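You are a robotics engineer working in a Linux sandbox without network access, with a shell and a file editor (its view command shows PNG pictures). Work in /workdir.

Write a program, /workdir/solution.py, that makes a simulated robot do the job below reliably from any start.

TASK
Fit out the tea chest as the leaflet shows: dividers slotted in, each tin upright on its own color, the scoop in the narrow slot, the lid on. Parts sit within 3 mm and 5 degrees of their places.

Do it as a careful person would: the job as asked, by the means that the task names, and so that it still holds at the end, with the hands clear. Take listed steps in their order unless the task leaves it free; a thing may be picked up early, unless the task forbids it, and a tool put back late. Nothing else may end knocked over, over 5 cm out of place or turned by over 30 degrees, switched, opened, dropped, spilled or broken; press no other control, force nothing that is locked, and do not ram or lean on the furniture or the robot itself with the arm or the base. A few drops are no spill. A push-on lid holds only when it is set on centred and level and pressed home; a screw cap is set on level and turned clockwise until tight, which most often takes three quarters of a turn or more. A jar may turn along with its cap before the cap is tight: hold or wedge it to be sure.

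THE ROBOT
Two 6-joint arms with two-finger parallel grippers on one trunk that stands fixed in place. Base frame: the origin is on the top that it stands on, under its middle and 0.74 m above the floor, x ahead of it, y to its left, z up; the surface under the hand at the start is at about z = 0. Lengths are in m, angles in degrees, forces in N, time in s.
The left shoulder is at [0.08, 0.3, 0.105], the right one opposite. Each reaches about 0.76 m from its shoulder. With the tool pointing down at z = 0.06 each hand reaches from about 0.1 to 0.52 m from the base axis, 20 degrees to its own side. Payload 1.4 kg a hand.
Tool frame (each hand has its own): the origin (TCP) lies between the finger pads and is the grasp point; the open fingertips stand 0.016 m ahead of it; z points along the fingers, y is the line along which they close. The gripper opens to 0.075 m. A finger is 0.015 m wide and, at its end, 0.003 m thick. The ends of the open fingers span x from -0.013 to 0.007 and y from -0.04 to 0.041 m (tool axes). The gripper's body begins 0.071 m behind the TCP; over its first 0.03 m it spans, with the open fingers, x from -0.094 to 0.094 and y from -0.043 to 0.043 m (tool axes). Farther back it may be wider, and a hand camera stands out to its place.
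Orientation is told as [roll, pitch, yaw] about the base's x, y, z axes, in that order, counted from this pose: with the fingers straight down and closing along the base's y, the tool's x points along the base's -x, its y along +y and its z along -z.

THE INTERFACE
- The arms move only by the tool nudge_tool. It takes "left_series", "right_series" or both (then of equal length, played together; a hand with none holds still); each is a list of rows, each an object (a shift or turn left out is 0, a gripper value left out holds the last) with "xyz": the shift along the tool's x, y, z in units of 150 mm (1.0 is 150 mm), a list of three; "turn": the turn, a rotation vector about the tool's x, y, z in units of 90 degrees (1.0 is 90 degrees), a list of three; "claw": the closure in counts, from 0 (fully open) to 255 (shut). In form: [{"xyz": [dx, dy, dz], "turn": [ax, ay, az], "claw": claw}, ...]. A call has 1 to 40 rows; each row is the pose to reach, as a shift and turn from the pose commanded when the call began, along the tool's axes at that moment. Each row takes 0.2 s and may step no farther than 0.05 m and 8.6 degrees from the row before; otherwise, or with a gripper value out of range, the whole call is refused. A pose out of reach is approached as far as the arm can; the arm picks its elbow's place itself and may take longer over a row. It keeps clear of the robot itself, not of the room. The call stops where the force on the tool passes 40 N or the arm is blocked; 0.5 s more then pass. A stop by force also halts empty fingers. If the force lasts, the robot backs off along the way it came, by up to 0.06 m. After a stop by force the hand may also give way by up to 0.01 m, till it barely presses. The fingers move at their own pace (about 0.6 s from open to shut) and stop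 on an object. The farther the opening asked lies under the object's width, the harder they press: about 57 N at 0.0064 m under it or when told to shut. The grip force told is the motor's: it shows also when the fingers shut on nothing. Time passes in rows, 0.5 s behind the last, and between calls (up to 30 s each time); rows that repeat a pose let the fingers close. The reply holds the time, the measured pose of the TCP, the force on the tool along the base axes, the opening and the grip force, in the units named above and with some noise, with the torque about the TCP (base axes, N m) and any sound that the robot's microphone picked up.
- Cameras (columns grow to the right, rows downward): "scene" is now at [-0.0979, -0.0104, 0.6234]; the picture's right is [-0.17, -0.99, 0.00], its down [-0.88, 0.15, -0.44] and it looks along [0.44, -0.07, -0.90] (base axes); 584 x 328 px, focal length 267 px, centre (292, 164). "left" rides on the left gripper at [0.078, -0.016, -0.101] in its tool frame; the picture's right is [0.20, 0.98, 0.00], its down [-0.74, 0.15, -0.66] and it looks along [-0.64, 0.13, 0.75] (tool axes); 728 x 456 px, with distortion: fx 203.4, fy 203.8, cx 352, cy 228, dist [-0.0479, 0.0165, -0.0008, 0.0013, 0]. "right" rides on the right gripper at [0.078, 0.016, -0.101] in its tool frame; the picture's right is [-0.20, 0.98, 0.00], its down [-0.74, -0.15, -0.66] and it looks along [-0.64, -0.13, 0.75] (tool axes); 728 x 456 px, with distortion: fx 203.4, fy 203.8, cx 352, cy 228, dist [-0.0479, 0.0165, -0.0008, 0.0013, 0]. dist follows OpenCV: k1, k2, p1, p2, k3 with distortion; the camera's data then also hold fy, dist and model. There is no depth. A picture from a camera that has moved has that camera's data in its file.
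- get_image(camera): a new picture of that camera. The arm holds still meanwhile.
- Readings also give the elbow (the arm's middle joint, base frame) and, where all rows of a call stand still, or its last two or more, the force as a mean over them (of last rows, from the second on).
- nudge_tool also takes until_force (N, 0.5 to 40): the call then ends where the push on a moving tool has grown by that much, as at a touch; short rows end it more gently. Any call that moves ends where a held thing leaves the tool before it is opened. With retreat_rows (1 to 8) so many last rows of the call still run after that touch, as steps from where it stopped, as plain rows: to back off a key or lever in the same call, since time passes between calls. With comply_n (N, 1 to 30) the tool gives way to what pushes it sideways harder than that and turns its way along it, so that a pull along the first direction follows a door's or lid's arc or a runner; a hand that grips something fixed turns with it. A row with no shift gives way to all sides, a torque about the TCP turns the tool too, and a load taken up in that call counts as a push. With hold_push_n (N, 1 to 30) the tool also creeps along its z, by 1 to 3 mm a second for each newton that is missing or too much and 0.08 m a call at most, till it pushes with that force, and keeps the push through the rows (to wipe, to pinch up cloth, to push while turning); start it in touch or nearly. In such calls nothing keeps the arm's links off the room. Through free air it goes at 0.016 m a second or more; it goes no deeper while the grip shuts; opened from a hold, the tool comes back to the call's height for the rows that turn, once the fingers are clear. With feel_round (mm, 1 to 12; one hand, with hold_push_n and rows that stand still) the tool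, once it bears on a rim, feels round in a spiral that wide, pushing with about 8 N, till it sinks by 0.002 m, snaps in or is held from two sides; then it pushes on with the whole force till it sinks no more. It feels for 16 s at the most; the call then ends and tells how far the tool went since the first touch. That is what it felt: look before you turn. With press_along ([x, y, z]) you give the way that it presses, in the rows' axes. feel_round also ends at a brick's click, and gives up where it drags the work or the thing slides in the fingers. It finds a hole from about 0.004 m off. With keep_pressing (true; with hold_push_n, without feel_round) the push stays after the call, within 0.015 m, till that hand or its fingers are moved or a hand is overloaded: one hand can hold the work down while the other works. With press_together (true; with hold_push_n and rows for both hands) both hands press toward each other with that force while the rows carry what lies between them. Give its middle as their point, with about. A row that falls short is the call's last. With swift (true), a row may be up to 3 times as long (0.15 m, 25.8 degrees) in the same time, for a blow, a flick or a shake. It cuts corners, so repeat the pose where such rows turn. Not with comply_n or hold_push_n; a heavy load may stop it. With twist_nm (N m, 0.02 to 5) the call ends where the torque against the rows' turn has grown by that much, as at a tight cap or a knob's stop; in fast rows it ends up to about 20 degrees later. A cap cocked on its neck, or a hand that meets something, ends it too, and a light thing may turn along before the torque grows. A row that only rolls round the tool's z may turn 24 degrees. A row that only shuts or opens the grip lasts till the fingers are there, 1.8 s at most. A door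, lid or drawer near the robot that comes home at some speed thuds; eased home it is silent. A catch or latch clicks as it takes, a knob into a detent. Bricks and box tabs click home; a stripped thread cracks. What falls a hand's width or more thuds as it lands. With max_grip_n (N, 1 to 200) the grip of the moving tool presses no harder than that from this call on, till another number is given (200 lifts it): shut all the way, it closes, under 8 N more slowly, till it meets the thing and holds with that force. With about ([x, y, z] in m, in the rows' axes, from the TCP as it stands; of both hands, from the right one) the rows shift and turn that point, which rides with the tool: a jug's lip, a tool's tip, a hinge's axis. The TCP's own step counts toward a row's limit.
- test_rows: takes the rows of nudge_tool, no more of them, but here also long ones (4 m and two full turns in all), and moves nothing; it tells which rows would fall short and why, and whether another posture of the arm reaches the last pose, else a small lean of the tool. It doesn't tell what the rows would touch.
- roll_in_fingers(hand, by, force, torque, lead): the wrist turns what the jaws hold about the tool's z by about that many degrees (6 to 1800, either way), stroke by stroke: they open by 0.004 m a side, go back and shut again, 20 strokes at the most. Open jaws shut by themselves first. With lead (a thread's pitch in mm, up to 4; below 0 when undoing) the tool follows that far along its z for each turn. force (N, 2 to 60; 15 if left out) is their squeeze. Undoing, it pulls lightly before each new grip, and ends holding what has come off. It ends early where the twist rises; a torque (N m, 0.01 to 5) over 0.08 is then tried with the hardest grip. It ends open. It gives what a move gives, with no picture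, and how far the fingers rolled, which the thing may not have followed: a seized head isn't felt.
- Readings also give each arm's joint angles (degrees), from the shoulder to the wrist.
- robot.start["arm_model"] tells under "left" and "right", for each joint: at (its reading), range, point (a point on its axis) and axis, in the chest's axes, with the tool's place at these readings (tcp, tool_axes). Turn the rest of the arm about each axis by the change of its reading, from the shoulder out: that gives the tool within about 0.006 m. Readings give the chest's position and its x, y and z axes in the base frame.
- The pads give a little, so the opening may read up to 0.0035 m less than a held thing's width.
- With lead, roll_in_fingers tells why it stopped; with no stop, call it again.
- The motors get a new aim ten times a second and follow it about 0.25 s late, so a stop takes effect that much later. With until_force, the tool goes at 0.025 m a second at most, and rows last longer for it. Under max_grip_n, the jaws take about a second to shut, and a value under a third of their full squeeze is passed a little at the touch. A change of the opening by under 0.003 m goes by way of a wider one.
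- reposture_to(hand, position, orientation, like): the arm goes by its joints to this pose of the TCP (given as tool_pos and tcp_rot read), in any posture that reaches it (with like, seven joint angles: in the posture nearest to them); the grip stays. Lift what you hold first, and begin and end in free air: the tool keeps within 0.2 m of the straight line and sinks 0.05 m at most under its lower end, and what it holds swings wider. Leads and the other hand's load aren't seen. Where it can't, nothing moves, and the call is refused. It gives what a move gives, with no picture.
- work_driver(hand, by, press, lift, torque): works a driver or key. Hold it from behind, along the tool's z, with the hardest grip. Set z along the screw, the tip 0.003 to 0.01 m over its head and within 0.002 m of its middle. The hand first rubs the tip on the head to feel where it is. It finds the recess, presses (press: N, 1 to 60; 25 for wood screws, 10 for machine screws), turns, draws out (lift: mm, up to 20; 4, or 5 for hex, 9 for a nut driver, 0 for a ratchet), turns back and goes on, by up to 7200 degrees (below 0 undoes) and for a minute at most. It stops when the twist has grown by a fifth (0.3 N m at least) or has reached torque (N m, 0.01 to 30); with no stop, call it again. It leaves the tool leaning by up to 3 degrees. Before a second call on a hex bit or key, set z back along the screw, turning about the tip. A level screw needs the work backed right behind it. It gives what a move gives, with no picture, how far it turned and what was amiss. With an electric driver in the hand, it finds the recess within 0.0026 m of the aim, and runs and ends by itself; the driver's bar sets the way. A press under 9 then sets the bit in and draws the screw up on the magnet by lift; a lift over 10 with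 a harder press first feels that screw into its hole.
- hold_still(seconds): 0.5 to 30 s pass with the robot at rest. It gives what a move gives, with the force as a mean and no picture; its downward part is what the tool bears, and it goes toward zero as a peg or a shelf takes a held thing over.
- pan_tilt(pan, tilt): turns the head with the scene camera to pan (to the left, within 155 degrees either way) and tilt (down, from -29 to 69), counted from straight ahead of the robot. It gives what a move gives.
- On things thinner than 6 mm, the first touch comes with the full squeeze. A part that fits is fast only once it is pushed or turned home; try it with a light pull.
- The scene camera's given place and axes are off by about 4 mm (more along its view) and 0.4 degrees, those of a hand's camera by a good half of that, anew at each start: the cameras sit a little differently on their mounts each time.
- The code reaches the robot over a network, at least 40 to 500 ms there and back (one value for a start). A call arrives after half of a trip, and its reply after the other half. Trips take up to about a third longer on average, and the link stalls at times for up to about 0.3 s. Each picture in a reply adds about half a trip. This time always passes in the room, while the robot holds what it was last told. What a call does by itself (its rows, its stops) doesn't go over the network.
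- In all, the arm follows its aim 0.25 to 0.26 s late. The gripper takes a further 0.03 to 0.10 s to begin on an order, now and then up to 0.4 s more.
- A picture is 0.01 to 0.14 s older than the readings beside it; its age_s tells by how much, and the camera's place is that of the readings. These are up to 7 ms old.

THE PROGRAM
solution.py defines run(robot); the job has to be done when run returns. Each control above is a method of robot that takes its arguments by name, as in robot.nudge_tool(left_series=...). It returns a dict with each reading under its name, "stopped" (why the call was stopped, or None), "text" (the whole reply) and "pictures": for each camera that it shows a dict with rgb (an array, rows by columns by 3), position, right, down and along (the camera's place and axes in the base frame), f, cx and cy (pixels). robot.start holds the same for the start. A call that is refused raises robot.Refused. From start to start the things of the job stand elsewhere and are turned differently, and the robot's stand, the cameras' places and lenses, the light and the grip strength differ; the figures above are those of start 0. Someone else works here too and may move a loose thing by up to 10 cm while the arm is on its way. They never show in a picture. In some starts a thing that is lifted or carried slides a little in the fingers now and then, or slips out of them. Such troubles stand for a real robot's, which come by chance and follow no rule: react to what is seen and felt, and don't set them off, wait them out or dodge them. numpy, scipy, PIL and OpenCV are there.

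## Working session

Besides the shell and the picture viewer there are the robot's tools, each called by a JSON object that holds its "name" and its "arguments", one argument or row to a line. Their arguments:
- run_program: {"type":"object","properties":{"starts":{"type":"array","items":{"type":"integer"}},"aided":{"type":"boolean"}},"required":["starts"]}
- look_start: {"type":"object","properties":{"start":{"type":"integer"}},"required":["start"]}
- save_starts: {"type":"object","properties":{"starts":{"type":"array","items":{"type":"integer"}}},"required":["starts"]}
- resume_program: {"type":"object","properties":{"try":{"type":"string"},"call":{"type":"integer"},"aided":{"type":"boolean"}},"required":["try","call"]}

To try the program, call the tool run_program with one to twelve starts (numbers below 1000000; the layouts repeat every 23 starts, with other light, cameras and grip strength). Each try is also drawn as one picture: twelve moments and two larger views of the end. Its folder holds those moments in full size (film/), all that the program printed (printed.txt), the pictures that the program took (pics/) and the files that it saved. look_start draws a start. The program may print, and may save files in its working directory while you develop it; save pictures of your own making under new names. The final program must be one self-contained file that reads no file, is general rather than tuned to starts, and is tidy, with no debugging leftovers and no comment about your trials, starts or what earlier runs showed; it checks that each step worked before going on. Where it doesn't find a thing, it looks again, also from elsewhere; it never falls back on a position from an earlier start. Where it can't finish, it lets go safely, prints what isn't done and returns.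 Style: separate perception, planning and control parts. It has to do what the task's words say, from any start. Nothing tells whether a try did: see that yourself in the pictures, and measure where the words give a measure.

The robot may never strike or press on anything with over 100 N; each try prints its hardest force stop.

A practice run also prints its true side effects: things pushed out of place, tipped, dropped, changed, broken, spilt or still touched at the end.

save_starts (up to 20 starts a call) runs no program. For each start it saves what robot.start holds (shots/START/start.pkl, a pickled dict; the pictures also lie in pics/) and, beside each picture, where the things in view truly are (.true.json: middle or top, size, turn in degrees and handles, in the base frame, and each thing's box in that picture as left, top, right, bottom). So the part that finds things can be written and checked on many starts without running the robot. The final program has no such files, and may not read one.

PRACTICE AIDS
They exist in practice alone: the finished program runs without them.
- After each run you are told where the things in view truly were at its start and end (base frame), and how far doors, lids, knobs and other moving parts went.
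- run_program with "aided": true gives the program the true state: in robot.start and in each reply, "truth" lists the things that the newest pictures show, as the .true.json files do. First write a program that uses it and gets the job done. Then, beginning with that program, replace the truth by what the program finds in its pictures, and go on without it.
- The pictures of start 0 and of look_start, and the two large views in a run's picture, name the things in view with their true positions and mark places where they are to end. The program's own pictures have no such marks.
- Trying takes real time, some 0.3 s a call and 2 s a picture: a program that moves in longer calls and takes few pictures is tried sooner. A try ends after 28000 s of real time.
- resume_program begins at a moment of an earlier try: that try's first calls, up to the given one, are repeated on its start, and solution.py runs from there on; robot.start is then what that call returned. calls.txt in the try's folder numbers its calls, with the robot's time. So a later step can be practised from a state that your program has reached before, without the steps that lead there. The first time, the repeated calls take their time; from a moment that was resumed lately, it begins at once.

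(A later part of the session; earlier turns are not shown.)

{"name": "run_program", "arguments": {
  "starts": [23,24,25,26,27,28,29,30,31,32,33,34],
  "aided": true
}}

```text
start 23: the program ran to its end; ended at 21 s after 10 calls; force stops 0; side effects: none; picture: runs/009_start23/film.png
truly, at the start (base frame, m): tea chest middle [0.235, -0.176, 0.023], turned 91.0 degrees; long divider middle [0.226, -0.417, 0.027], turned -87.0 degrees; short divider middle [0.19, -0.419, 0.027], turned -87.0 degrees; short divider middle [0.154, -0.421, 0.027], turned -87.0 degrees; red tea tin middle [0.317, -0.002, 0.03], turned -50.0 degrees; green tea tin middle [0.071, 0.092, 0.03], turned -37.0 degrees; blue tea tin middle [0.302, 0.17, 0.03], turned -17.0 degrees; yellow tea tin middle [0.427, 0.166, 0.03], turned 22.0 degrees; purple tea tin middle [0.067, -0.091, 0.03], turned 161.0 degrees; black tea tin middle [0.403, -0.082, 0.03], turned 121.0 degrees; tea scoop middle [0.215, 0.107, 0.009], turned 108.0 degrees; tea chest lid middle [0.37, -0.385, 0.032], turned -90.0 degrees; large tier middle [0.37, 0.37, 0.017], turned -90.0 degrees; small tier middle [0.205, 0.36, 0.017], turned -90.0 degrees; leaflet middle [0.569, -0.13, 0.133], turned -90.0 degrees; medium tier middle [0.39, 0.535, 0.017], turned -90.0 degrees
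truly, at the end (base frame, m): tea chest middle [0.235, -0.176, 0.023], turned 91.0 degrees; long divider middle [0.226, -0.417, 0.027], turned -87.0 degrees; short divider middle [0.19, -0.419, 0.027], turned -87.0 degrees; short divider middle [0.154, -0.421, 0.027], turned -87.0 degrees; red tea tin middle [0.317, -0.002, 0.03], turned -50.0 degrees; green tea tin middle [0.071, 0.092, 0.03], turned -37.0 degrees; blue tea tin middle [0.302, 0.17, 0.03], turned -17.0 degrees; yellow tea tin middle [0.427, 0.166, 0.03], turned 22.0 degrees; purple tea tin middle [0.067, -0.091, 0.03], turned 161.0 degrees; black tea tin middle [0.403, -0.082, 0.03], turned 121.0 degrees; tea scoop middle [0.215, 0.107, 0.009], turned 108.0 degrees; tea chest lid middle [0.37, -0.385, 0.032], turned -90.0 degrees

start 24: the program ran to its end; ended at 21 s after 10 calls; force stops 0; side effects: none; picture: runs/009_start24/film.png
truly, at the start (base frame, m): tea chest middle [0.378, 0.193, 0.023], turned -163.0 degrees; long divider middle [0.2, -0.03, 0.027], turned -83.0 degrees; short divider middle [0.164, -0.035, 0.027], turned -83.0 degrees; short divider middle [0.128, -0.039, 0.027], turned -83.0 degrees; red tea tin middle [0.193, 0.261, 0.03], turned -175.0 degrees; green tea tin middle [0.379, 0.578, 0.03], turned 77.0 degrees; blue tea tin middle [0.342, 0.44, 0.03], turned -100.0 degrees; yellow tea tin middle [0.599, 0.603, 0.03], turned -95.0 degrees; purple tea tin middle [0.218, 0.432, 0.03], turned -173.0 degrees; black tea tin middle [0.439, 0.371, 0.03], turned 112.0 degrees; tea scoop middle [0.134, 0.517, 0.009], turned 4.0 degrees; tea chest lid middle [0.491, -0.091, 0.032], turned -90.0 degrees; candelabra arm middle [0.349, -0.416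, 0.051], turned 0.0 degrees; candelabra arm middle [0.349, -0.463, 0.051], turned 0.0 degrees; small tier middle [0.255, 0.71, 0.017], turned -90.0 degrees; candelabra arm middle [0.349, -0.51, 0.051], turned 0.0 degrees
truly, at the end (base frame, m): tea chest middle [0.378, 0.193, 0.023], turned -163.0 degrees; long divider middle [0.2, -0.03, 0.027], turned -83.0 degrees; short divider middle [0.164, -0.035, 0.027], turned -83.0 degrees; short divider middle [0.128, -0.039, 0.027], turned -83.0 degrees; red tea tin middle [0.193, 0.261, 0.03], turned -175.0 degrees; green tea tin middle [0.379, 0.578, 0.03], turned 77.0 degrees; blue tea tin middle [0.342, 0.44, 0.03], turned -100.0 degrees; yellow tea tin middle [0.599, 0.603, 0.03], turned -95.0 degrees; purple tea tin middle [0.218, 0.432, 0.03], turned -173.0 degrees; black tea tin middle [0.439, 0.371, 0.03], turned 112.0 degrees; tea scoop middle [0.134, 0.517, 0.009], turned 4.0 degrees; tea chest lid middle [0.491, -0.091, 0.032], turned -90.0 degrees

start 25: the program ran to its end; ended at 21 s after 10 calls; force stops 0; side effects: none; picture: runs/009_start25/film.png
truly, at the start (base frame, m): tea chest middle [0.301, -0.272, 0.023], turned 6.0 degrees; long divider middle [0.221, -0.479, 0.027], turned -102.0 degrees; short divider middle [0.186, -0.471, 0.027], turned -102.0 degrees; short divider middle [0.151, -0.464, 0.027], turned -102.0 degrees; red tea tin middle [0.078, -0.075, 0.03], turned 157.0 degrees; green tea tin middle [0.313, -0.038, 0.03], turned -91.0 degrees; blue tea tin middle [0.522, 0.077, 0.03], turned 152.0 degrees; yellow tea tin middle [0.454, -0.053, 0.03], turned 106.0 degrees; purple tea tin middle [0.202, 0.062, 0.03], turned -4.0 degrees; black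 tea tin middle [0.131, -0.162, 0.03], turned -162.0 degrees; tea scoop middle [0.27, -0.116, 0.009], turned -166.0 degrees; tea chest lid middle [0.407, -0.564, 0.032], turned -84.0 degrees; large tier middle [0.42, 0.22, 0.017], turned -90.0 degrees; medium tier middle [0.44, 0.385, 0.017], turned -90.0 degrees; crown middle [0.275, 0.315, 0.011], turned -90.0 degrees; small tier middle [0.255, 0.21, 0.017], turned -90.0 degrees
truly, at the end (base frame, m): tea chest middle [0.301, -0.272, 0.023], turned 6.0 degrees; long divider middle [0.221, -0.479, 0.027], turned -102.0 degrees; short divider middle [0.186, -0.471, 0.027], turned -102.0 degrees; short divider middle [0.151, -0.464, 0.027], turned -102.0 degrees; red tea tin middle [0.078, -0.075, 0.03], turned 157.0 degrees; green tea tin middle [0.313, -0.038, 0.03], turned -91.0 degrees; blue tea tin middle [0.522, 0.077, 0.03], turned 152.0 degrees; yellow tea tin middle [0.454, -0.053, 0.03], turned 106.0 degrees; purple tea tin middle [0.202, 0.062, 0.03], turned -4.0 degrees; black tea tin middle [0.131, -0.162, 0.03], turned -162.0 degrees; tea scoop middle [0.27, -0.116, 0.009], turned -166.0 degrees; tea chest lid middle [0.407, -0.564, 0.032], turned -84.0 degrees

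start 26: the program ran to its end; ended at 19 s after 10 calls; force stops 0; side effects: none; picture: runs/009_start26/film.png
truly, at the start (base frame, m): tea chest middle [0.232, -0.177, 0.023], turned 107.0 degrees; long divider middle [0.225, -0.432, 0.027], turned -124.0 degrees; short divider middle [0.195, -0.412, 0.027], turned -124.0 degrees; short divider middle [0.165, -0.391, 0.027], turned -124.0 degrees; red tea tin middle [0.424, -0.193, 0.03], turned 46.0 degrees; green tea tin middle [0.439, -0.111, 0.03], turned -178.0 degrees; blue tea tin middle [0.267, 0.0, 0.03], turned 43.0 degrees; yellow tea tin middle [0.418, 0.175, 0.03], turned 69.0 degrees; purple tea tin middle [0.372, 0.091, 0.03], turned 124.0 degrees; black tea tin middle [0.189, -0.019, 0.03], turned 175.0 degrees; tea scoop middle [0.092, 0.088, 0.009], turned 2.0 degrees; tea chest lid middle [0.439, -0.53, 0.032], turned -151.0 degrees; large tier middle [0.42, 0.32, 0.017], turned -90.0 degrees; small tier middle [0.255, 0.31, 0.017], turned -90.0 degrees; divider rest middle [0.195, -0.412, 0.01], turned -124.0 degrees; crown middle [0.275, 0.415, 0.011], turned -90.0 degrees
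truly, at the end (base frame, m): tea chest middle [0.232, -0.177, 0.023], turned 107.0 degrees; long divider middle [0.225, -0.432, 0.027], turned -124.0 degrees; short divider middle [0.195, -0.412, 0.027], turned -124.0 degrees; short divider middle [0.165, -0.391, 0.027], turned -124.0 degrees; red tea tin middle [0.424, -0.193, 0.03], turned 46.0 degrees; green tea tin middle [0.439, -0.111, 0.03], turned -178.0 degrees; blue tea tin middle [0.267, 0.0, 0.03], turned 43.0 degrees; yellow tea tin middle [0.418, 0.175, 0.03], turned 69.0 degrees; purple tea tin middle [0.372, 0.091, 0.03], turned 124.0 degrees; black tea tin middle [0.189, -0.019, 0.03], turned 175.0 degrees; tea scoop middle [0.092, 0.088, 0.009], turned 2.0 degrees; tea chest lid middle [0.439, -0.53, 0.032], turned -151.0 degrees

start 27: the program ran to its end; ended at 21 s after 10 calls; force stops 0; side effects: none; picture: runs/009_start27/film.png
truly, at the start (base frame, m): tea chest middle [0.333, 0.134, 0.023], turned -67.0 degrees; long divider middle [0.228, -0.149, 0.027], turned -62.0 degrees; short divider middle [0.196, -0.166, 0.027], turned -62.0 degrees; short divider middle [0.165, -0.183, 0.027], turned -62.0 degrees; red tea tin middle [0.415, 0.348, 0.03], turned -58.0 degrees; green tea tin middle [0.609, 0.429, 0.03], turned 130.0 degrees; blue tea tin middle [0.068, 0.098, 0.03], turned -91.0 degrees; purple tea tin middle [0.15, 0.165, 0.03], turned -46.0 degrees; black tea tin middle [0.372, -0.079, 0.03], turned -105.0 degrees; tea scoop middle [0.298, 0.385, 0.009], turned -49.0 degrees; tea chest lid middle [0.416, -0.255, 0.032], turned -86.0 degrees; candelabra arm middle [0.349, -0.516, 0.051], turned 0.0 degrees; leaflet middle [0.612, 0.126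, 0.133], turned -88.0 degrees; divider rest middle [0.196, -0.166, 0.01], turned -62.0 degrees; candelabra arm middle [0.349, -0.563, 0.051], turned 0.0 degrees; candelabra arm middle [0.349, -0.61, 0.051], turned 0.0 degrees
truly, at the end (base frame, m): tea chest middle [0.333, 0.134, 0.023], turned -67.0 degrees; long divider middle [0.228, -0.149, 0.027], turned -62.0 degrees; short divider middle [0.196, -0.166, 0.027], turned -62.0 degrees; short divider middle [0.165, -0.183, 0.027], turned -62.0 degrees; red tea tin middle [0.415, 0.348, 0.03], turned -58.0 degrees; green tea tin middle [0.609, 0.429, 0.03], turned 130.0 degrees; blue tea tin middle [0.068, 0.098, 0.03], turned -91.0 degrees; yellow tea tin middle [0.187, 0.435, 0.03], turned -153.0 degrees; purple tea tin middle [0.15, 0.165, 0.03], turned -46.0 degrees; black tea tin middle [0.372, -0.079, 0.03], turned -105.0 degrees; tea scoop middle [0.298, 0.385, 0.009], turned -49.0 degrees; tea chest lid middle [0.416, -0.255, 0.032], turned -86.0 degrees

start 28: the program ran to its end; ended at 20 s after 10 calls; force stops 0; side effects: none; picture: runs/009_start28/film.png
truly, at the start (base frame, m): tea chest middle [0.275, 0.008, 0.023], turned 172.0 degrees; long divider middle [0.246, -0.233, 0.027], turned -98.0 degrees; short divider middle [0.21, -0.228, 0.027], turned -98.0 degrees; short divider middle [0.175, -0.223, 0.027], turned -98.0 degrees; red tea tin middle [0.404, 0.284, 0.03], turned 77.0 degrees; green tea tin middle [0.496, 0.354, 0.03], turned 1.0 degrees; blue tea tin middle [0.437, -0.026, 0.03], turned 153.0 degrees; yellow tea tin middle [0.527, 0.282, 0.03], turned -6.0 degrees; purple tea tin middle [0.356, 0.181, 0.03], turned -25.0 degrees;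 black tea tin middle [0.158, 0.183, 0.03], turned 100.0 degrees; tea scoop middle [0.25, 0.207, 0.009], turned -71.0 degrees; tea chest lid middle [0.406, -0.251, 0.032], turned -89.0 degrees; divider rest middle [0.21, -0.228, 0.01], turned -98.0 degrees; large tier middle [0.42, 0.52, 0.017], turned -90.0 degrees; small tier middle [0.255, 0.51, 0.017], turned -90.0 degrees; candelabra arm middle [0.349, -0.616, 0.051], turned 0.0 degrees
truly, at the end (base frame, m): tea chest middle [0.275, 0.008, 0.023], turned 172.0 degrees; long divider middle [0.246, -0.233, 0.027], turned -98.0 degrees; short divider middle [0.21, -0.228, 0.027], turned -98.0 degrees; short divider middle [0.175, -0.223, 0.027], turned -98.0 degrees; red tea tin middle [0.404, 0.284, 0.03], turned 77.0 degrees; green tea tin middle [0.496, 0.354, 0.03], turned 1.0 degrees; blue tea tin middle [0.437, -0.026, 0.03], turned 153.0 degrees; yellow tea tin middle [0.527, 0.282, 0.03], turned -6.0 degrees; purple tea tin middle [0.356, 0.181, 0.03], turned -25.0 degrees; black tea tin middle [0.158, 0.183, 0.03], turned 100.0 degrees; tea scoop middle [0.25, 0.207, 0.009], turned -71.0 degrees; tea chest lid middle [0.406, -0.251, 0.032], turned -89.0 degrees

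start 29: the program ran to its end; ended at 22 s after 10 calls; force stops 0; side effects: none; picture: runs/009_start29/film.png
truly, at the start (base frame, m): tea chest middle [0.296, -0.174, 0.023], turned -100.0 degrees; long divider middle [0.284, -0.458, 0.027], turned -54.0 degrees; short divider middle [0.254, -0.479, 0.027], turned -54.0 degrees; short divider middle [0.225, -0.5, 0.027], turned -54.0 degrees; red tea tin middle [0.356, 0.025, 0.03], turned -106.0 degrees; green tea tin middle [0.513, 0.118, 0.03], turned -136.0 degrees; blue tea tin middle [0.103, -0.078, 0.03], turned 104.0 degrees; yellow tea tin middle [0.423, 0.124, 0.03], turned 57.0 degrees; purple tea tin middle [0.443, -0.041, 0.03], turned -94.0 degrees; black tea tin middle [0.256, 0.009, 0.03], turned -23.0 degrees; tea scoop middle [0.073, 0.105, 0.009], turned 26.0 degrees; tea chest lid middle [0.485, -0.531, 0.032], turned -35.0 degrees; large tier middle [0.42, 0.32, 0.017], turned -90.0 degrees; small tier middle [0.255, 0.31, 0.017], turned -90.0 degrees; crown middle [0.275, 0.415, 0.011], turned -90.0 degrees; medium tier middle [0.44, 0.485, 0.017], turned -90.0 degrees
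truly, at the end (base frame, m): tea chest middle [0.296, -0.174, 0.023], turned -100.0 degrees; long divider middle [0.284, -0.458, 0.027], turned -54.0 degrees; short divider middle [0.254, -0.479, 0.027], turned -54.0 degrees; short divider middle [0.225, -0.5, 0.027], turned -54.0 degrees; red tea tin middle [0.356, 0.025, 0.03], turned -106.0 degrees; green tea tin middle [0.513, 0.118, 0.03], turned -136.0 degrees; blue tea tin middle [0.103, -0.078, 0.03], turned 104.0 degrees; yellow tea tin middle [0.423, 0.124, 0.03], turned 57.0 degrees; purple tea tin middle [0.443, -0.041, 0.03], turned -94.0 degrees; black tea tin middle [0.256, 0.009, 0.03], turned -23.0 degrees; tea scoop middle [0.073, 0.105, 0.009], turned 26.0 degrees; tea chest lid middle [0.485, -0.531, 0.032], turned -35.0 degrees

start 30: the program ran to its end; ended at 21 s after 10 calls; force stops 0; side effects: none; picture: runs/009_start30/film.png
truly, at the start (base frame, m): tea chest middle [0.271, 0.125, 0.023], turned -88.0 degrees; long divider middle [0.197, -0.093, 0.027], turned -100.0 degrees; short divider middle [0.162, -0.086, 0.027], turned -100.0 degrees; short divider middle [0.126, -0.08, 0.027], turned -100.0 degrees; red tea tin middle [0.436, 0.175, 0.03], turned -142.0 degrees; green tea tin middle [0.386, 0.415, 0.03], turned 73.0 degrees; blue tea tin middle [0.424, 0.033, 0.03], turned 11.0 degrees; yellow tea tin middle [0.394, 0.288, 0.03], turned -10.0 degrees; purple tea tin middle [0.46, 0.469, 0.03], turned -21.0 degrees; black tea tin middle [0.31, 0.362, 0.03], turned -111.0 degrees; tea scoop middle [0.23, 0.382, 0.009], turned 91.0 degrees; tea chest lid middle [0.401, -0.165, 0.032], turned -90.0 degrees; candelabra arm middle [0.349, -0.516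, 0.051], turned 0.0 degrees; leaflet middle [0.619, 0.12, 0.133], turned -90.0 degrees; candelabra arm middle [0.349, -0.563, 0.051], turned 0.0 degrees; candelabra arm middle [0.349, -0.61, 0.051], turned 0.0 degrees
truly, at the end (base frame, m): tea chest middle [0.271, 0.125, 0.023], turned -88.0 degrees; long divider middle [0.197, -0.093, 0.027], turned -100.0 degrees; short divider middle [0.162, -0.086, 0.027], turned -100.0 degrees; short divider middle [0.126, -0.08, 0.027], turned -100.0 degrees; red tea tin middle [0.436, 0.175, 0.03], turned -142.0 degrees; green tea tin middle [0.386, 0.415, 0.03], turned 73.0 degrees; blue tea tin middle [0.424, 0.033, 0.03], turned 11.0 degrees; yellow tea tin middle [0.394, 0.288, 0.03], turned -10.0 degrees; purple tea tin middle [0.46, 0.469, 0.03], turned -21.0 degrees; black tea tin middle [0.31, 0.362, 0.03], turned -111.0 degrees; tea scoop middle [0.23, 0.382, 0.009], turned 91.0 degrees; tea chest lid middle [0.401, -0.165, 0.032], turned -90.0 degrees

start 31: the program ran to its end; ended at 21 s after 10 calls; force stops 0; side effects: none; picture: runs/009_start31/film.png
truly, at the start (base frame, m): tea chest middle [0.261, -0.021, 0.023], turned 83.0 degrees; long divider middle [0.247, -0.229, 0.027], turned -94.0 degrees; short divider middle [0.211, -0.227, 0.027], turned -94.0 degrees; short divider middle [0.175, -0.224, 0.027], turned -94.0 degrees; red tea tin middle [0.424, 0.084, 0.03], turned -6.0 degrees; green tea tin middle [0.392, 0.223, 0.03], turned 75.0 degrees; blue tea tin middle [0.445, -0.11, 0.03], turned -131.0 degrees; yellow tea tin middle [0.207, 0.186, 0.03], turned 43.0 degrees; purple tea tin middle [0.477, 0.357, 0.03], turned 39.0 degrees; black tea tin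 middle [0.359, 0.387, 0.03], turned -110.0 degrees; tea scoop middle [0.208, 0.311, 0.009], turned 33.0 degrees; tea chest lid middle [0.435, -0.335, 0.032], turned 65.0 degrees; divider rest middle [0.211, -0.227, 0.01], turned -94.0 degrees; large tier middle [0.42, 0.52, 0.017], turned -90.0 degrees; small tier middle [0.255, 0.51, 0.017], turned -90.0 degrees; candelabra arm middle [0.349, -0.616, 0.051], turned 0.0 degrees
truly, at the end (base frame, m): tea chest middle [0.261, -0.021, 0.023], turned 83.0 degrees; long divider middle [0.247, -0.229, 0.027], turned -94.0 degrees; short divider middle [0.211, -0.227, 0.027], turned -94.0 degrees; short divider middle [0.175, -0.224, 0.027], turned -94.0 degrees; red tea tin middle [0.424, 0.084, 0.03], turned -6.0 degrees; green tea tin middle [0.392, 0.223, 0.03], turned 75.0 degrees; blue tea tin middle [0.445, -0.11, 0.03], turned -131.0 degrees; yellow tea tin middle [0.207, 0.186, 0.03], turned 43.0 degrees; purple tea tin middle [0.477, 0.357, 0.03], turned 39.0 degrees; black tea tin middle [0.359, 0.387, 0.03], turned -110.0 degrees; tea scoop middle [0.208, 0.311, 0.009], turned 33.0 degrees; tea chest lid middle [0.435, -0.335, 0.032], turned 65.0 degrees

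start 32: the program ran to its end; ended at 22 s after 10 calls; force stops 0; side effects: none; picture: runs/009_start32/film.png
truly, at the start (base frame, m): tea chest middle [0.254, 0.184, 0.023], turned 11.0 degrees; long divider middle [0.303, -0.063, 0.027], turned -118.0 degrees; short divider middle [0.271, -0.046, 0.027], turned -118.0 degrees; short divider middle [0.24, -0.028, 0.027], turned -118.0 degrees; red tea tin middle [0.185, 0.375, 0.03], turned -148.0 degrees; green tea tin middle [0.378, 0.426, 0.03], turned 89.0 degrees; blue tea tin middle [0.451, 0.54, 0.03], turned -3.0 degrees; yellow tea tin middle [0.271, 0.398, 0.03], turned -16.0 degrees; purple tea tin middle [0.221, 0.562, 0.03], turned 143.0 degrees; black tea tin middle [0.629, 0.542, 0.03], turned -104.0 degrees; tea scoop middle [0.103, 0.463, 0.009], turned -19.0 degrees; tea chest lid middle [0.463, -0.097, 0.032], turned -4.0 degrees; candelabra arm middle [0.349, -0.416, 0.051], turned 0.0 degrees; candelabra arm middle [0.349, -0.463, 0.051], turned 0.0 degrees; small tier middle [0.255, 0.71, 0.017], turned -90.0 degrees; candelabra arm middle [0.349, -0.51, 0.051], turned 0.0 degrees
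truly, at the end (base frame, m): tea chest middle [0.254, 0.184, 0.023], turned 11.0 degrees; long divider middle [0.303, -0.063, 0.027], turned -118.0 degrees; short divider middle [0.271, -0.046, 0.027], turned -118.0 degrees; short divider middle [0.24, -0.028, 0.027], turned -118.0 degrees; red tea tin middle [0.185, 0.375, 0.03], turned -148.0 degrees; green tea tin middle [0.378, 0.426, 0.03], turned 89.0 degrees; blue tea tin middle [0.451, 0.54, 0.03], turned -3.0 degrees; yellow tea tin middle [0.271, 0.398, 0.03], turned -16.0 degrees; purple tea tin middle [0.221, 0.562, 0.03], turned 143.0 degrees; black tea tin middle [0.629, 0.542, 0.03], turned -104.0 degrees; tea scoop middle [0.103, 0.463, 0.009], turned -19.0 degrees; tea chest lid middle [0.463, -0.097, 0.032], turned -4.0 degrees

start 33: the program ran to its end; ended at 21 s after 10 calls; force stops 0; side effects: none; picture: runs/009_start33/film.png
truly, at the start (base frame, m): tea chest middle [0.29, 0.098, 0.023], turned 167.0 degrees; long divider middle [0.257, -0.138, 0.027], turned -106.0 degrees; short divider middle [0.222, -0.128, 0.027], turned -106.0 degrees; short divider middle [0.188, -0.118, 0.027], turned -106.0 degrees; red tea tin middle [0.085, 0.139, 0.03], turned 46.0 degrees; green tea tin middle [0.518, 0.468, 0.03], turned -101.0 degrees; blue tea tin middle [0.475, 0.103, 0.03], turned 89.0 degrees; yellow tea tin middle [0.182, 0.488, 0.03], turned -172.0 degrees; purple tea tin middle [0.455, 0.208, 0.03], turned 166.0 degrees; black tea tin middle [0.323, 0.389, 0.03], turned 133.0 degrees; tea scoop middle [0.219, 0.352, 0.009], turned 81.0 degrees; tea chest lid middle [0.407, -0.134, 0.032], turned -94.0 degrees; candelabra arm middle [0.349, -0.516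, 0.051], turned 0.0 degrees; divider rest middle [0.222, -0.128, 0.01], turned -106.0 degrees; leaflet middle [0.619, 0.12, 0.133], turned -90.0 degrees; candelabra arm middle [0.349, -0.563, 0.051], turned 0.0 degrees
truly, at the end (base frame, m): tea chest middle [0.29, 0.098, 0.023], turned 167.0 degrees; long divider middle [0.257, -0.138, 0.027], turned -106.0 degrees; short divider middle [0.222, -0.128, 0.027], turned -106.0 degrees; short divider middle [0.188, -0.118, 0.027], turned -106.0 degrees; red tea tin middle [0.085, 0.139, 0.03], turned 46.0 degrees; green tea tin middle [0.518, 0.468, 0.03], turned -101.0 degrees; blue tea tin middle [0.475, 0.103, 0.03], turned 89.0 degrees; yellow tea tin middle [0.182, 0.488, 0.03], turned -172.0 degrees; purple tea tin middle [0.455, 0.208, 0.03], turned 166.0 degrees; black tea tin middle [0.323, 0.389, 0.03], turned 133.0 degrees; tea scoop middle [0.219, 0.352, 0.009], turned 81.0 degrees; tea chest lid middle [0.407, -0.134, 0.032], turned -94.0 degrees

start 34: the program ran to its end; ended at 20 s after 10 calls; force stops 0; side effects: none; picture: runs/009_start34/film.png
truly, at the start (base frame, m): tea chest middle [0.384, -0.01, 0.023], turned 89.0 degrees; long divider middle [0.255, -0.186, 0.027], turned -83.0 degrees; short divider middle [0.219, -0.191, 0.027], turned -83.0 degrees; short divider middle [0.183, -0.195, 0.027], turned -83.0 degrees; red tea tin middle [0.522, 0.348, 0.03], turned -175.0 degrees; green tea tin middle [0.152, 0.201, 0.03], turned -144.0 degrees; blue tea tin middle [0.213, 0.05, 0.03], turned 110.0 degrees; yellow tea tin middle [0.43, 0.354, 0.03], turned 46.0 degrees; purple tea tin middle [0.399, 0.272, 0.03], turned 74.0 degrees; black tea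 tin middle [0.397, 0.198, 0.03], turned -101.0 degrees; tea scoop middle [0.279, 0.19, 0.009], turned -118.0 degrees; tea chest lid middle [0.478, -0.354, 0.032], turned -172.0 degrees; divider rest middle [0.219, -0.191, 0.01], turned -83.0 degrees; large tier middle [0.42, 0.52, 0.017], turned -90.0 degrees; small tier middle [0.255, 0.51, 0.017], turned -90.0 degrees; candelabra arm middle [0.349, -0.616, 0.051], turned 0.0 degrees
truly, at the end (base frame, m): tea chest middle [0.384, -0.01, 0.023], turned 89.0 degrees; long divider middle [0.255, -0.186, 0.027], turned -83.0 degrees; short divider middle [0.219, -0.191, 0.027], turned -83.0 degrees; short divider middle [0.183, -0.195, 0.027], turned -83.0 degrees; red tea tin middle [0.522, 0.348, 0.03], turned -175.0 degrees; green tea tin middle [0.152, 0.201, 0.03], turned -144.0 degrees; blue tea tin middle [0.213, 0.05, 0.03], turned 110.0 degrees; yellow tea tin middle [0.43, 0.354, 0.03], turned 46.0 degrees; purple tea tin middle [0.399, 0.272, 0.03], turned 74.0 degrees; black tea tin middle [0.397, 0.198, 0.03], turned -101.0 degrees; tea scoop middle [0.279, 0.19, 0.009], turned -118.0 degrees; tea chest lid middle [0.478, -0.354, 0.032], turned -172.0 degrees
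```

{"name": "run_program", "arguments": {
  "starts": [35,36,37,38,39,40,41,42,43,44,45],
  "aided": true
}}

```text
start 35: the program ran to its end; ended at 20 s after 10 calls; force stops 0; side effects: none; picture: runs/010_start35/film.png
truly, at the start (base frame, m): tea chest middle [0.31, 0.151, 0.023], turned -7.0 degrees; long divider middle [0.195, -0.143, 0.027], turned -113.0 degrees; short divider middle [0.162, -0.129, 0.027], turned -113.0 degrees; short divider middle [0.129, -0.115, 0.027], turned -113.0 degrees; red tea tin middle [0.396, 0.389, 0.03], turned -22.0 degrees; green tea tin middle [0.568, 0.491, 0.03], turned -41.0 degrees; blue tea tin middle [0.153, 0.14, 0.03], turned -74.0 degrees; yellow tea tin middle [0.51, 0.391, 0.03], turned 15.0 degrees; purple tea tin middle [0.226, 0.488, 0.03], turned 116.0 degrees; black tea tin middle [0.462, 0.304, 0.03], turned -136.0 degrees; tea scoop middle [0.261, 0.387, 0.009], turned -158.0 degrees; tea chest lid middle [0.404, -0.076, 0.032], turned 1.0 degrees; candelabra arm middle [0.349, -0.516, 0.051], turned 0.0 degrees; leaflet middle [0.619, 0.12, 0.133], turned -90.0 degrees; candelabra arm middle [0.349, -0.563, 0.051], turned 0.0 degrees; divider rest middle [0.162, -0.129, 0.01], turned -113.0 degrees
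truly, at the end (base frame, m): tea chest middle [0.31, 0.151, 0.023], turned -7.0 degrees; long divider middle [0.195, -0.143, 0.027], turned -113.0 degrees; short divider middle [0.162, -0.129, 0.027], turned -113.0 degrees; short divider middle [0.129, -0.115, 0.027], turned -113.0 degrees; red tea tin middle [0.396, 0.389, 0.03], turned -22.0 degrees; green tea tin middle [0.568, 0.491, 0.03], turned -41.0 degrees; blue tea tin middle [0.153, 0.14, 0.03], turned -74.0 degrees; yellow tea tin middle [0.51, 0.391, 0.03], turned 15.0 degrees; purple tea tin middle [0.226, 0.488, 0.03], turned 116.0 degrees; black tea tin middle [0.462, 0.304, 0.03], turned -136.0 degrees; tea scoop middle [0.261, 0.387, 0.009], turned -158.0 degrees; tea chest lid middle [0.404, -0.076, 0.032], turned 1.0 degrees

start 36: the program ran to its end; ended at 19 s after 10 calls; force stops 0; side effects: none; picture: runs/010_start36/film.png
truly, at the start (base frame, m): tea chest middle [0.331, -0.219, 0.023], turned -95.0 degrees; long divider middle [0.278, -0.426, 0.027], turned -89.0 degrees; short divider middle [0.242, -0.426, 0.027], turned -89.0 degrees; short divider middle [0.206, -0.427, 0.027], turned -89.0 degrees; red tea tin middle [0.371, -0.014, 0.03], turned 167.0 degrees; green tea tin middle [0.373, 0.178, 0.03], turned 133.0 degrees; blue tea tin middle [0.097, 0.025, 0.03], turned -179.0 degrees; yellow tea tin middle [0.217, -0.023, 0.03], turned -65.0 degrees; purple tea tin middle [0.427, 0.072, 0.03], turned 156.0 degrees; black tea tin middle [0.654, 0.106, 0.03], turned -47.0 degrees; tea scoop middle [0.108, -0.158, 0.009], turned -18.0 degrees; tea chest lid middle [0.414, -0.45, 0.032], turned -88.0 degrees; large tier middle [0.42, 0.32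, 0.017], turned -90.0 degrees; divider rest middle [0.242, -0.426, 0.01], turned -89.0 degrees; small tier middle [0.255, 0.31, 0.017], turned -90.0 degrees; crown middle [0.275, 0.415, 0.011], turned -90.0 degrees
truly, at the end (base frame, m): tea chest middle [0.331, -0.219, 0.023], turned -95.0 degrees; long divider middle [0.278, -0.426, 0.027], turned -89.0 degrees; short divider middle [0.242, -0.426, 0.027], turned -89.0 degrees; short divider middle [0.206, -0.427, 0.027], turned -89.0 degrees; red tea tin middle [0.371, -0.014, 0.03], turned 167.0 degrees; green tea tin middle [0.373, 0.178, 0.03], turned 133.0 degrees; blue tea tin middle [0.097, 0.025, 0.03], turned -179.0 degrees; yellow tea tin middle [0.217, -0.023, 0.03], turned -65.0 degrees; purple tea tin middle [0.427, 0.072, 0.03], turned 156.0 degrees; black tea tin middle [0.654, 0.106, 0.03], turned -47.0 degrees; tea scoop middle [0.108, -0.158, 0.009], turned -18.0 degrees; tea chest lid middle [0.414, -0.45, 0.032], turned -88.0 degrees

start 37: the program ran to its end; ended at 21 s after 10 calls; force stops 0; side effects: none; picture: runs/010_start37/film.png
truly, at the start (base frame, m): tea chest middle [0.356, -0.279, 0.023], turned -157.0 degrees; long divider middle [0.188, -0.518, 0.027], turned -109.0 degrees; short divider middle [0.154, -0.506, 0.027], turned -109.0 degrees; short divider middle [0.12, -0.495, 0.027], turned -109.0 degrees; red tea tin middle [0.168, -0.24, 0.03], turned -39.0 degrees; green tea tin middle [0.391, 0.037, 0.03], turned -63.0 degrees; blue tea tin middle [0.127, -0.077, 0.03], turned -112.0 degrees; yellow tea tin middle [0.445, -0.051, 0.03], turned -124.0 degrees; purple tea tin middle [0.277, 0.002, 0.03], turned -173.0 degrees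; black tea tin middle [0.306, -0.077, 0.03], turned -83.0 degrees; tea scoop middle [0.148, 0.0, 0.009], turned -2.0 degrees; tea chest lid middle [0.451, -0.58, 0.032], turned -170.0 degrees; large tier middle [0.42, 0.22, 0.017], turned -90.0 degrees; medium tier middle [0.44, 0.385, 0.017], turned -90.0 degrees; crown middle [0.275, 0.315, 0.011], turned -90.0 degrees; small tier middle [0.255, 0.21, 0.017], turned -90.0 degrees
truly, at the end (base frame, m): tea chest middle [0.356, -0.279, 0.023], turned -157.0 degrees; long divider middle [0.188, -0.518, 0.027], turned -109.0 degrees; short divider middle [0.154, -0.506, 0.027], turned -109.0 degrees; short divider middle [0.12, -0.495, 0.027], turned -109.0 degrees; red tea tin middle [0.168, -0.24, 0.03], turned -39.0 degrees; green tea tin middle [0.391, 0.037, 0.03], turned -63.0 degrees; blue tea tin middle [0.127, -0.077, 0.03], turned -112.0 degrees; yellow tea tin middle [0.445, -0.051, 0.03], turned -124.0 degrees; purple tea tin middle [0.277, 0.002, 0.03], turned -173.0 degrees; black tea tin middle [0.306, -0.077, 0.03], turned -83.0 degrees; tea scoop middle [0.148, 0.0, 0.009], turned -2.0 degrees; tea chest lid middle [0.451, -0.58, 0.032], turned -170.0 degrees; divider rest middle [0.154, -0.506, 0.01], turned -109.0 degrees

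start 38: the program ran to its end; ended at 20 s after 10 calls; force stops 0; side effects: none; picture: runs/010_start38/film.png
truly, at the start (base frame, m): tea chest middle [0.245, -0.281, 0.023], turned -9.0 degrees; long divider middle [0.223, -0.568, 0.027], turned -116.0 degrees; short divider middle [0.191, -0.552, 0.027], turned -116.0 degrees; short divider middle [0.158, -0.536, 0.027], turned -116.0 degrees; red tea tin middle [0.568, 0.038, 0.03], turned 155.0 degrees; green tea tin middle [0.469, 0.09, 0.03], turned -117.0 degrees; blue tea tin middle [0.372, -0.127, 0.03], turned 138.0 degrees; yellow tea tin middle [0.447, -0.204, 0.03], turned -172.0 degrees; purple tea tin middle [0.088, -0.077, 0.03], turned 127.0 degrees; black tea tin middle [0.235, -0.059, 0.03], turned 83.0 degrees; tea scoop middle [0.37, -0.003, 0.009], turned 170.0 degrees; tea chest lid middle [0.413, -0.56, 0.032], turned -88.0 degrees; large tier middle [0.42, 0.22, 0.017], turned -90.0 degrees; medium tier middle [0.44, 0.385, 0.017], turned -90.0 degrees; crown middle [0.275, 0.315, 0.011], turned -90.0 degrees; small tier middle [0.255, 0.21, 0.017], turned -90.0 degrees
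truly, at the end (base frame, m): tea chest middle [0.245, -0.281, 0.023], turned -9.0 degrees; long divider middle [0.223, -0.568, 0.027], turned -116.0 degrees; short divider middle [0.191, -0.552, 0.027], turned -116.0 degrees; short divider middle [0.158, -0.536, 0.027], turned -116.0 degrees; red tea tin middle [0.568, 0.038, 0.03], turned 155.0 degrees; green tea tin middle [0.469, 0.09, 0.03], turned -117.0 degrees; blue tea tin middle [0.372, -0.127, 0.03], turned 138.0 degrees; yellow tea tin middle [0.447, -0.204, 0.03], turned -172.0 degrees; purple tea tin middle [0.088, -0.077, 0.03], turned 127.0 degrees; black tea tin middle [0.235, -0.059, 0.03], turned 83.0 degrees; tea scoop middle [0.37, -0.003, 0.009], turned 170.0 degrees; tea chest lid middle [0.413, -0.56, 0.032], turned -88.0 degrees

start 39: the program ran to its end; ended at 23 s after 10 calls; force stops 0; side effects: none; picture: runs/010_start39/film.png
truly, at the start (base frame, m): tea chest middle [0.353, 0.109, 0.023], turned 10.0 degrees; long divider middle [0.277, -0.175, 0.027], turned -90.0 degrees; short divider middle [0.241, -0.175, 0.027], turned -90.0 degrees; short divider middle [0.205, -0.174, 0.027], turned -90.0 degrees; red tea tin middle [0.161, 0.308, 0.03], turned -136.0 degrees; green tea tin middle [0.5, 0.485, 0.03], turned 81.0 degrees; blue tea tin middle [0.247, -0.043, 0.03], turned 175.0 degrees; yellow tea tin middle [0.381, 0.473, 0.03], turned 109.0 degrees; purple tea tin middle [0.256, 0.354, 0.03], turned 104.0 degrees; black tea tin middle [0.456, 0.365, 0.03], turned -43.0 degrees; tea scoop middle [0.36, 0.314, 0.009], turned 85.0 degrees; tea chest lid middle [0.41, -0.14, 0.032], turned 83.0 degrees; candelabra arm middle [0.349, -0.516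, 0.051], turned 0.0 degrees; divider rest middle [0.241, -0.175, 0.01], turned -90.0 degrees; candelabra arm middle [0.349, -0.563, 0.051], turned 0.0 degrees; leaflet middle [0.619, 0.12, 0.133], turned -90.0 degrees
truly, at the end (base frame, m): tea chest middle [0.353, 0.109, 0.023], turned 10.0 degrees; long divider middle [0.277, -0.175, 0.027], turned -90.0 degrees; short divider middle [0.241, -0.175, 0.027], turned -90.0 degrees; short divider middle [0.205, -0.174, 0.027], turned -90.0 degrees; red tea tin middle [0.161, 0.308, 0.03], turned -136.0 degrees; green tea tin middle [0.5, 0.485, 0.03], turned 81.0 degrees; blue tea tin middle [0.247, -0.043, 0.03], turned 175.0 degrees; yellow tea tin middle [0.381, 0.473, 0.03], turned 109.0 degrees; purple tea tin middle [0.256, 0.354, 0.03], turned 104.0 degrees; black tea tin middle [0.456, 0.365, 0.03], turned -43.0 degrees; tea scoop middle [0.36, 0.314, 0.009], turned 85.0 degrees; tea chest lid middle [0.41, -0.14, 0.032], turned 83.0 degrees

start 40: the program ran to its end; ended at 22 s after 10 calls; force stops 0; side effects: none; picture: runs/010_start40/film.png
truly, at the start (base frame, m): tea chest middle [0.22, 0.006, 0.023], turned 176.0 degrees; long divider middle [0.224, -0.204, 0.027], turned -78.0 degrees; short divider middle [0.189, -0.212, 0.027], turned -78.0 degrees; short divider middle [0.153, -0.22, 0.027], turned -78.0 degrees; red tea tin middle [0.398, 0.057, 0.03], turned 27.0 degrees; green tea tin middle [0.492, 0.366, 0.03], turned -91.0 degrees; blue tea tin middle [0.261, 0.239, 0.03], turned -102.0 degrees; yellow tea tin middle [0.412, -0.103, 0.03], turned 78.0 degrees; purple tea tin middle [0.516, 0.293, 0.03], turned -103.0 degrees; black tea tin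 middle [0.424, 0.164, 0.03], turned -73.0 degrees; tea scoop middle [0.385, 0.27, 0.009], turned 28.0 degrees; tea chest lid middle [0.413, -0.247, 0.032], turned -86.0 degrees; large tier middle [0.42, 0.52, 0.017], turned -90.0 degrees; divider rest middle [0.189, -0.212, 0.01], turned -78.0 degrees; small tier middle [0.255, 0.51, 0.017], turned -90.0 degrees; candelabra arm middle [0.349, -0.616, 0.051], turned 0.0 degrees
truly, at the end (base frame, m): tea chest middle [0.22, 0.006, 0.023], turned 176.0 degrees; long divider middle [0.224, -0.204, 0.027], turned -78.0 degrees; short divider middle [0.189, -0.212, 0.027], turned -78.0 degrees; short divider middle [0.153, -0.22, 0.027], turned -78.0 degrees; red tea tin middle [0.398, 0.057, 0.03], turned 27.0 degrees; green tea tin middle [0.492, 0.366, 0.03], turned -91.0 degrees; blue tea tin middle [0.261, 0.239, 0.03], turned -102.0 degrees; yellow tea tin middle [0.412, -0.103, 0.03], turned 78.0 degrees; purple tea tin middle [0.516, 0.293, 0.03], turned -103.0 degrees; black tea tin middle [0.424, 0.164, 0.03], turned -73.0 degrees; tea scoop middle [0.385, 0.27, 0.009], turned 28.0 degrees; tea chest lid middle [0.413, -0.247, 0.032], turned -86.0 degrees

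start 41: the program ran to its end; ended at 22 s after 10 calls; force stops 0; side effects: none; picture: runs/010_start41/film.png
truly, at the start (base frame, m): tea chest middle [0.36, 0.035, 0.023], turned -103.0 degrees; long divider middle [0.205, -0.154, 0.027], turned -93.0 degrees; short divider middle [0.169, -0.152, 0.027], turned -93.0 degrees; short divider middle [0.133, -0.15, 0.027], turned -93.0 degrees; red tea tin middle [0.369, 0.255, 0.03], turned 52.0 degrees; green tea tin middle [0.538, 0.311, 0.03], turned 2.0 degrees; blue tea tin middle [0.158, -0.041, 0.03], turned 3.0 degrees; yellow tea tin middle [0.324, 0.38, 0.03], turned -47.0 degrees; purple tea tin middle [0.134, 0.133, 0.03], turned -6.0 degrees; black tea tin middle [0.447, 0.268, 0.03], turned -176.0 degrees; tea scoop middle [0.24, 0.224, 0.009], turned -176.0 degrees; tea chest lid middle [0.404, -0.221, 0.032], turned -86.0 degrees; large tier middle [0.42, 0.52, 0.017], turned -90.0 degrees; small tier middle [0.255, 0.51, 0.017], turned -90.0 degrees; divider rest middle [0.169, -0.152, 0.01], turned -93.0 degrees; candelabra arm middle [0.349, -0.616, 0.051], turned 0.0 degrees
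truly, at the end (base frame, m): tea chest middle [0.36, 0.035, 0.023], turned -103.0 degrees; long divider middle [0.205, -0.154, 0.027], turned -93.0 degrees; short divider middle [0.169, -0.152, 0.027], turned -93.0 degrees; short divider middle [0.133, -0.15, 0.027], turned -93.0 degrees; red tea tin middle [0.369, 0.255, 0.03], turned 52.0 degrees; green tea tin middle [0.538, 0.311, 0.03], turned 2.0 degrees; blue tea tin middle [0.158, -0.041, 0.03], turned 3.0 degrees; yellow tea tin middle [0.324, 0.38, 0.03], turned -47.0 degrees; purple tea tin middle [0.134, 0.133, 0.03], turned -6.0 degrees; black tea tin middle [0.447, 0.268, 0.03], turned -176.0 degrees; tea scoop middle [0.24, 0.224, 0.009], turned -176.0 degrees; tea chest lid middle [0.404, -0.221, 0.032], turned -86.0 degrees

start 42: the program ran to its end; ended at 21 s after 10 calls; force stops 0; side effects: none; picture: runs/010_start42/film.png
truly, at the start (base frame, m): tea chest middle [0.269, -0.192, 0.023], turned -174.0 degrees; long divider middle [0.199, -0.416, 0.027], turned -56.0 degrees; short divider middle [0.139, -0.457, 0.027], turned -56.0 degrees; red tea tin middle [0.397, 0.042, 0.03], turned -27.0 degrees; green tea tin middle [0.308, -0.018, 0.03], turned -63.0 degrees; blue tea tin middle [0.318, 0.177, 0.03], turned -10.0 degrees; yellow tea tin middle [0.611, 0.105, 0.03], turned 162.0 degrees; purple tea tin middle [0.15, -0.022, 0.03], turned 178.0 degrees; black tea tin middle [0.405, 0.207, 0.03], turned -175.0 degrees; tea scoop middle [0.455, -0.23, 0.009], turned -76.0 degrees; tea chest lid middle [0.405, -0.469, 0.032], turned -90.0 degrees; large tier middle [0.42, 0.32, 0.017], turned -90.0 degrees; small tier middle [0.255, 0.31, 0.017],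 turned -90.0 degrees; crown middle [0.275, 0.415, 0.011], turned -90.0 degrees; medium tier middle [0.44, 0.485, 0.017], turned -90.0 degrees; leaflet middle [0.619, -0.18, 0.133], turned -90.0 degrees
truly, at the end (base frame, m): tea chest middle [0.269, -0.192, 0.023], turned -174.0 degrees; long divider middle [0.199, -0.416, 0.027], turned -56.0 degrees; short divider middle [0.169, -0.436, 0.027], turned -56.0 degrees; short divider middle [0.139, -0.457, 0.027], turned -56.0 degrees; red tea tin middle [0.397, 0.042, 0.03], turned -27.0 degrees; green tea tin middle [0.308, -0.018, 0.03], turned -63.0 degrees; blue tea tin middle [0.318, 0.177, 0.03], turned -10.0 degrees; yellow tea tin middle [0.611, 0.105, 0.03], turned 162.0 degrees; purple tea tin middle [0.15, -0.022, 0.03], turned 178.0 degrees; black tea tin middle [0.405, 0.207, 0.03], turned -175.0 degrees; tea scoop middle [0.455, -0.23, 0.009], turned -76.0 degrees; tea chest lid middle [0.405, -0.469, 0.032], turned -90.0 degrees

start 43: the program ran to its end; ended at 20 s after 10 calls; force stops 0; side effects: none; picture: runs/010_start43/film.png
truly, at the start (base frame, m): tea chest middle [0.229, -0.32, 0.023], turned -4.0 degrees; long divider middle [0.217, -0.542, 0.027], turned -113.0 degrees; short divider middle [0.184, -0.527, 0.027], turned -113.0 degrees; short divider middle [0.151, -0.513, 0.027], turned -113.0 degrees; red tea tin middle [0.169, -0.139, 0.03], turned -11.0 degrees; green tea tin middle [0.571, 0.0, 0.03], turned -114.0 degrees; blue tea tin middle [0.303, -0.094, 0.03], turned 63.0 degrees; yellow tea tin middle [0.389, -0.007, 0.03], turned -93.0 degrees; purple tea tin middle [0.075, -0.148, 0.03], turned 147.0 degrees; black tea tin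 middle [0.386, -0.361, 0.03], turned -6.0 degrees; tea scoop middle [0.232, 0.084, 0.009], turned -19.0 degrees; tea chest lid middle [0.435, -0.631, 0.032], turned -79.0 degrees; large tier middle [0.42, 0.22, 0.017], turned -90.0 degrees; medium tier middle [0.44, 0.385, 0.017], turned -90.0 degrees; crown middle [0.275, 0.315, 0.011], turned -90.0 degrees; small tier middle [0.255, 0.21, 0.017], turned -90.0 degrees
truly, at the end (base frame, m): tea chest middle [0.229, -0.32, 0.023], turned -4.0 degrees; long divider middle [0.217, -0.542, 0.027], turned -113.0 degrees; short divider middle [0.184, -0.527, 0.027], turned -113.0 degrees; short divider middle [0.151, -0.513, 0.027], turned -113.0 degrees; red tea tin middle [0.169, -0.139, 0.03], turned -11.0 degrees; green tea tin middle [0.571, 0.0, 0.03], turned -114.0 degrees; blue tea tin middle [0.303, -0.094, 0.03], turned 63.0 degrees; yellow tea tin middle [0.389, -0.007, 0.03], turned -93.0 degrees; purple tea tin middle [0.075, -0.148, 0.03], turned 147.0 degrees; black tea tin middle [0.386, -0.361, 0.03], turned -6.0 degrees; tea scoop middle [0.232, 0.084, 0.009], turned -19.0 degrees; tea chest lid middle [0.435, -0.631, 0.032], turned -79.0 degrees; divider rest middle [0.184, -0.527, 0.01], turned -113.0 degrees

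start 44: the program ran to its end; ended at 21 s after 10 calls; force stops 0; side effects: none; picture: runs/010_start44/film.png
truly, at the start (base frame, m): tea chest middle [0.223, 0.115, 0.023], turned -144.0 degrees; long divider middle [0.289, -0.158, 0.027], turned -86.0 degrees; short divider middle [0.253, -0.161, 0.027], turned -86.0 degrees; short divider middle [0.217, -0.164, 0.027], turned -86.0 degrees; red tea tin middle [0.333, 0.489, 0.03], turned -109.0 degrees; green tea tin middle [0.359, 0.327, 0.03], turned -158.0 degrees; blue tea tin middle [0.223, 0.338, 0.03], turned 135.0 degrees; yellow tea tin middle [0.463, 0.316, 0.03], turned -127.0 degrees; purple tea tin middle [0.418, 0.417, 0.03], turned -91.0 degrees; black tea tin middle [0.433, 0.08, 0.03], turned 172.0 degrees; tea chest lid middle [0.467, -0.223, 0.032], turned -14.0 degrees; candelabra arm middle [0.349, -0.516, 0.051], turned 0.0 degrees; divider rest middle [0.253, -0.161, 0.01], turned -86.0 degrees; leaflet middle [0.619, 0.12, 0.133], turned -90.0 degrees; candelabra arm middle [0.349, -0.563, 0.051], turned 0.0 degrees; candelabra arm middle [0.349, -0.61, 0.051], turned 0.0 degrees
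truly, at the end (base frame, m): tea chest middle [0.223, 0.115, 0.023], turned -144.0 degrees; long divider middle [0.289, -0.158, 0.027], turned -86.0 degrees; short divider middle [0.253, -0.161, 0.027], turned -86.0 degrees; short divider middle [0.217, -0.164, 0.027], turned -86.0 degrees; red tea tin middle [0.333, 0.489, 0.03], turned -109.0 degrees; green tea tin middle [0.359, 0.327, 0.03], turned -158.0 degrees; blue tea tin middle [0.223, 0.338, 0.03], turned 135.0 degrees; yellow tea tin middle [0.463, 0.316, 0.03], turned -127.0 degrees; purple tea tin middle [0.418, 0.417, 0.03], turned -91.0 degrees; black tea tin middle [0.433, 0.08, 0.03], turned 172.0 degrees; tea scoop middle [0.176, 0.415, 0.009], turned -180.0 degrees; tea chest lid middle [0.467, -0.223, 0.032], turned -14.0 degrees

start 45: the program ran to its end; ended at 23 s after 10 calls; force stops 0; side effects: none; picture: runs/010_start45/film.png
truly, at the start (base frame, m): tea chest middle [0.35, -0.281, 0.023], turned 7.0 degrees; long divider middle [0.165, -0.489, 0.027], turned -66.0 degrees; short divider middle [0.132, -0.503, 0.027], turned -66.0 degrees; short divider middle [0.099, -0.518, 0.027], turned -66.0 degrees; red tea tin middle [0.16, -0.289, 0.03], turned 76.0 degrees; green tea tin middle [0.513, -0.005, 0.03], turned -128.0 degrees; blue tea tin middle [0.419, -0.023, 0.03], turned 84.0 degrees; yellow tea tin middle [0.23, -0.096, 0.03], turned 1.0 degrees; purple tea tin middle [0.132, -0.133, 0.03], turned -23.0 degrees; black tea tin middle [0.406, -0.129, 0.03], turned 147.0 degrees; tea scoop middle [0.253, 0.039, 0.009], turned 2.0 degrees; tea chest lid middle [0.416, -0.528, 0.032], turned -90.0 degrees; large tier middle [0.42, 0.22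, 0.017], turned -90.0 degrees; medium tier middle [0.44, 0.385, 0.017], turned -90.0 degrees; crown middle [0.275, 0.315, 0.011], turned -90.0 degrees; small tier middle [0.255, 0.21, 0.017], turned -90.0 degrees
truly, at the end (base frame, m): tea chest middle [0.35, -0.281, 0.023], turned 7.0 degrees; long divider middle [0.165, -0.489, 0.027], turned -66.0 degrees; short divider middle [0.132, -0.503, 0.027], turned -66.0 degrees; red tea tin middle [0.16, -0.289, 0.03], turned 76.0 degrees; green tea tin middle [0.513, -0.005, 0.03], turned -128.0 degrees; blue tea tin middle [0.419, -0.023, 0.03], turned 84.0 degrees; yellow tea tin middle [0.23, -0.096, 0.03], turned 1.0 degrees; purple tea tin middle [0.132, -0.133, 0.03], turned -23.0 degrees; black tea tin middle [0.406, -0.129, 0.03], turned 147.0 degrees; tea scoop middle [0.253, 0.039, 0.009], turned 2.0 degrees; tea chest lid middle [0.416, -0.528, 0.032], turned -90.0 degrees; divider rest middle [0.132, -0.503, 0.01], turned -66.0 degrees
```

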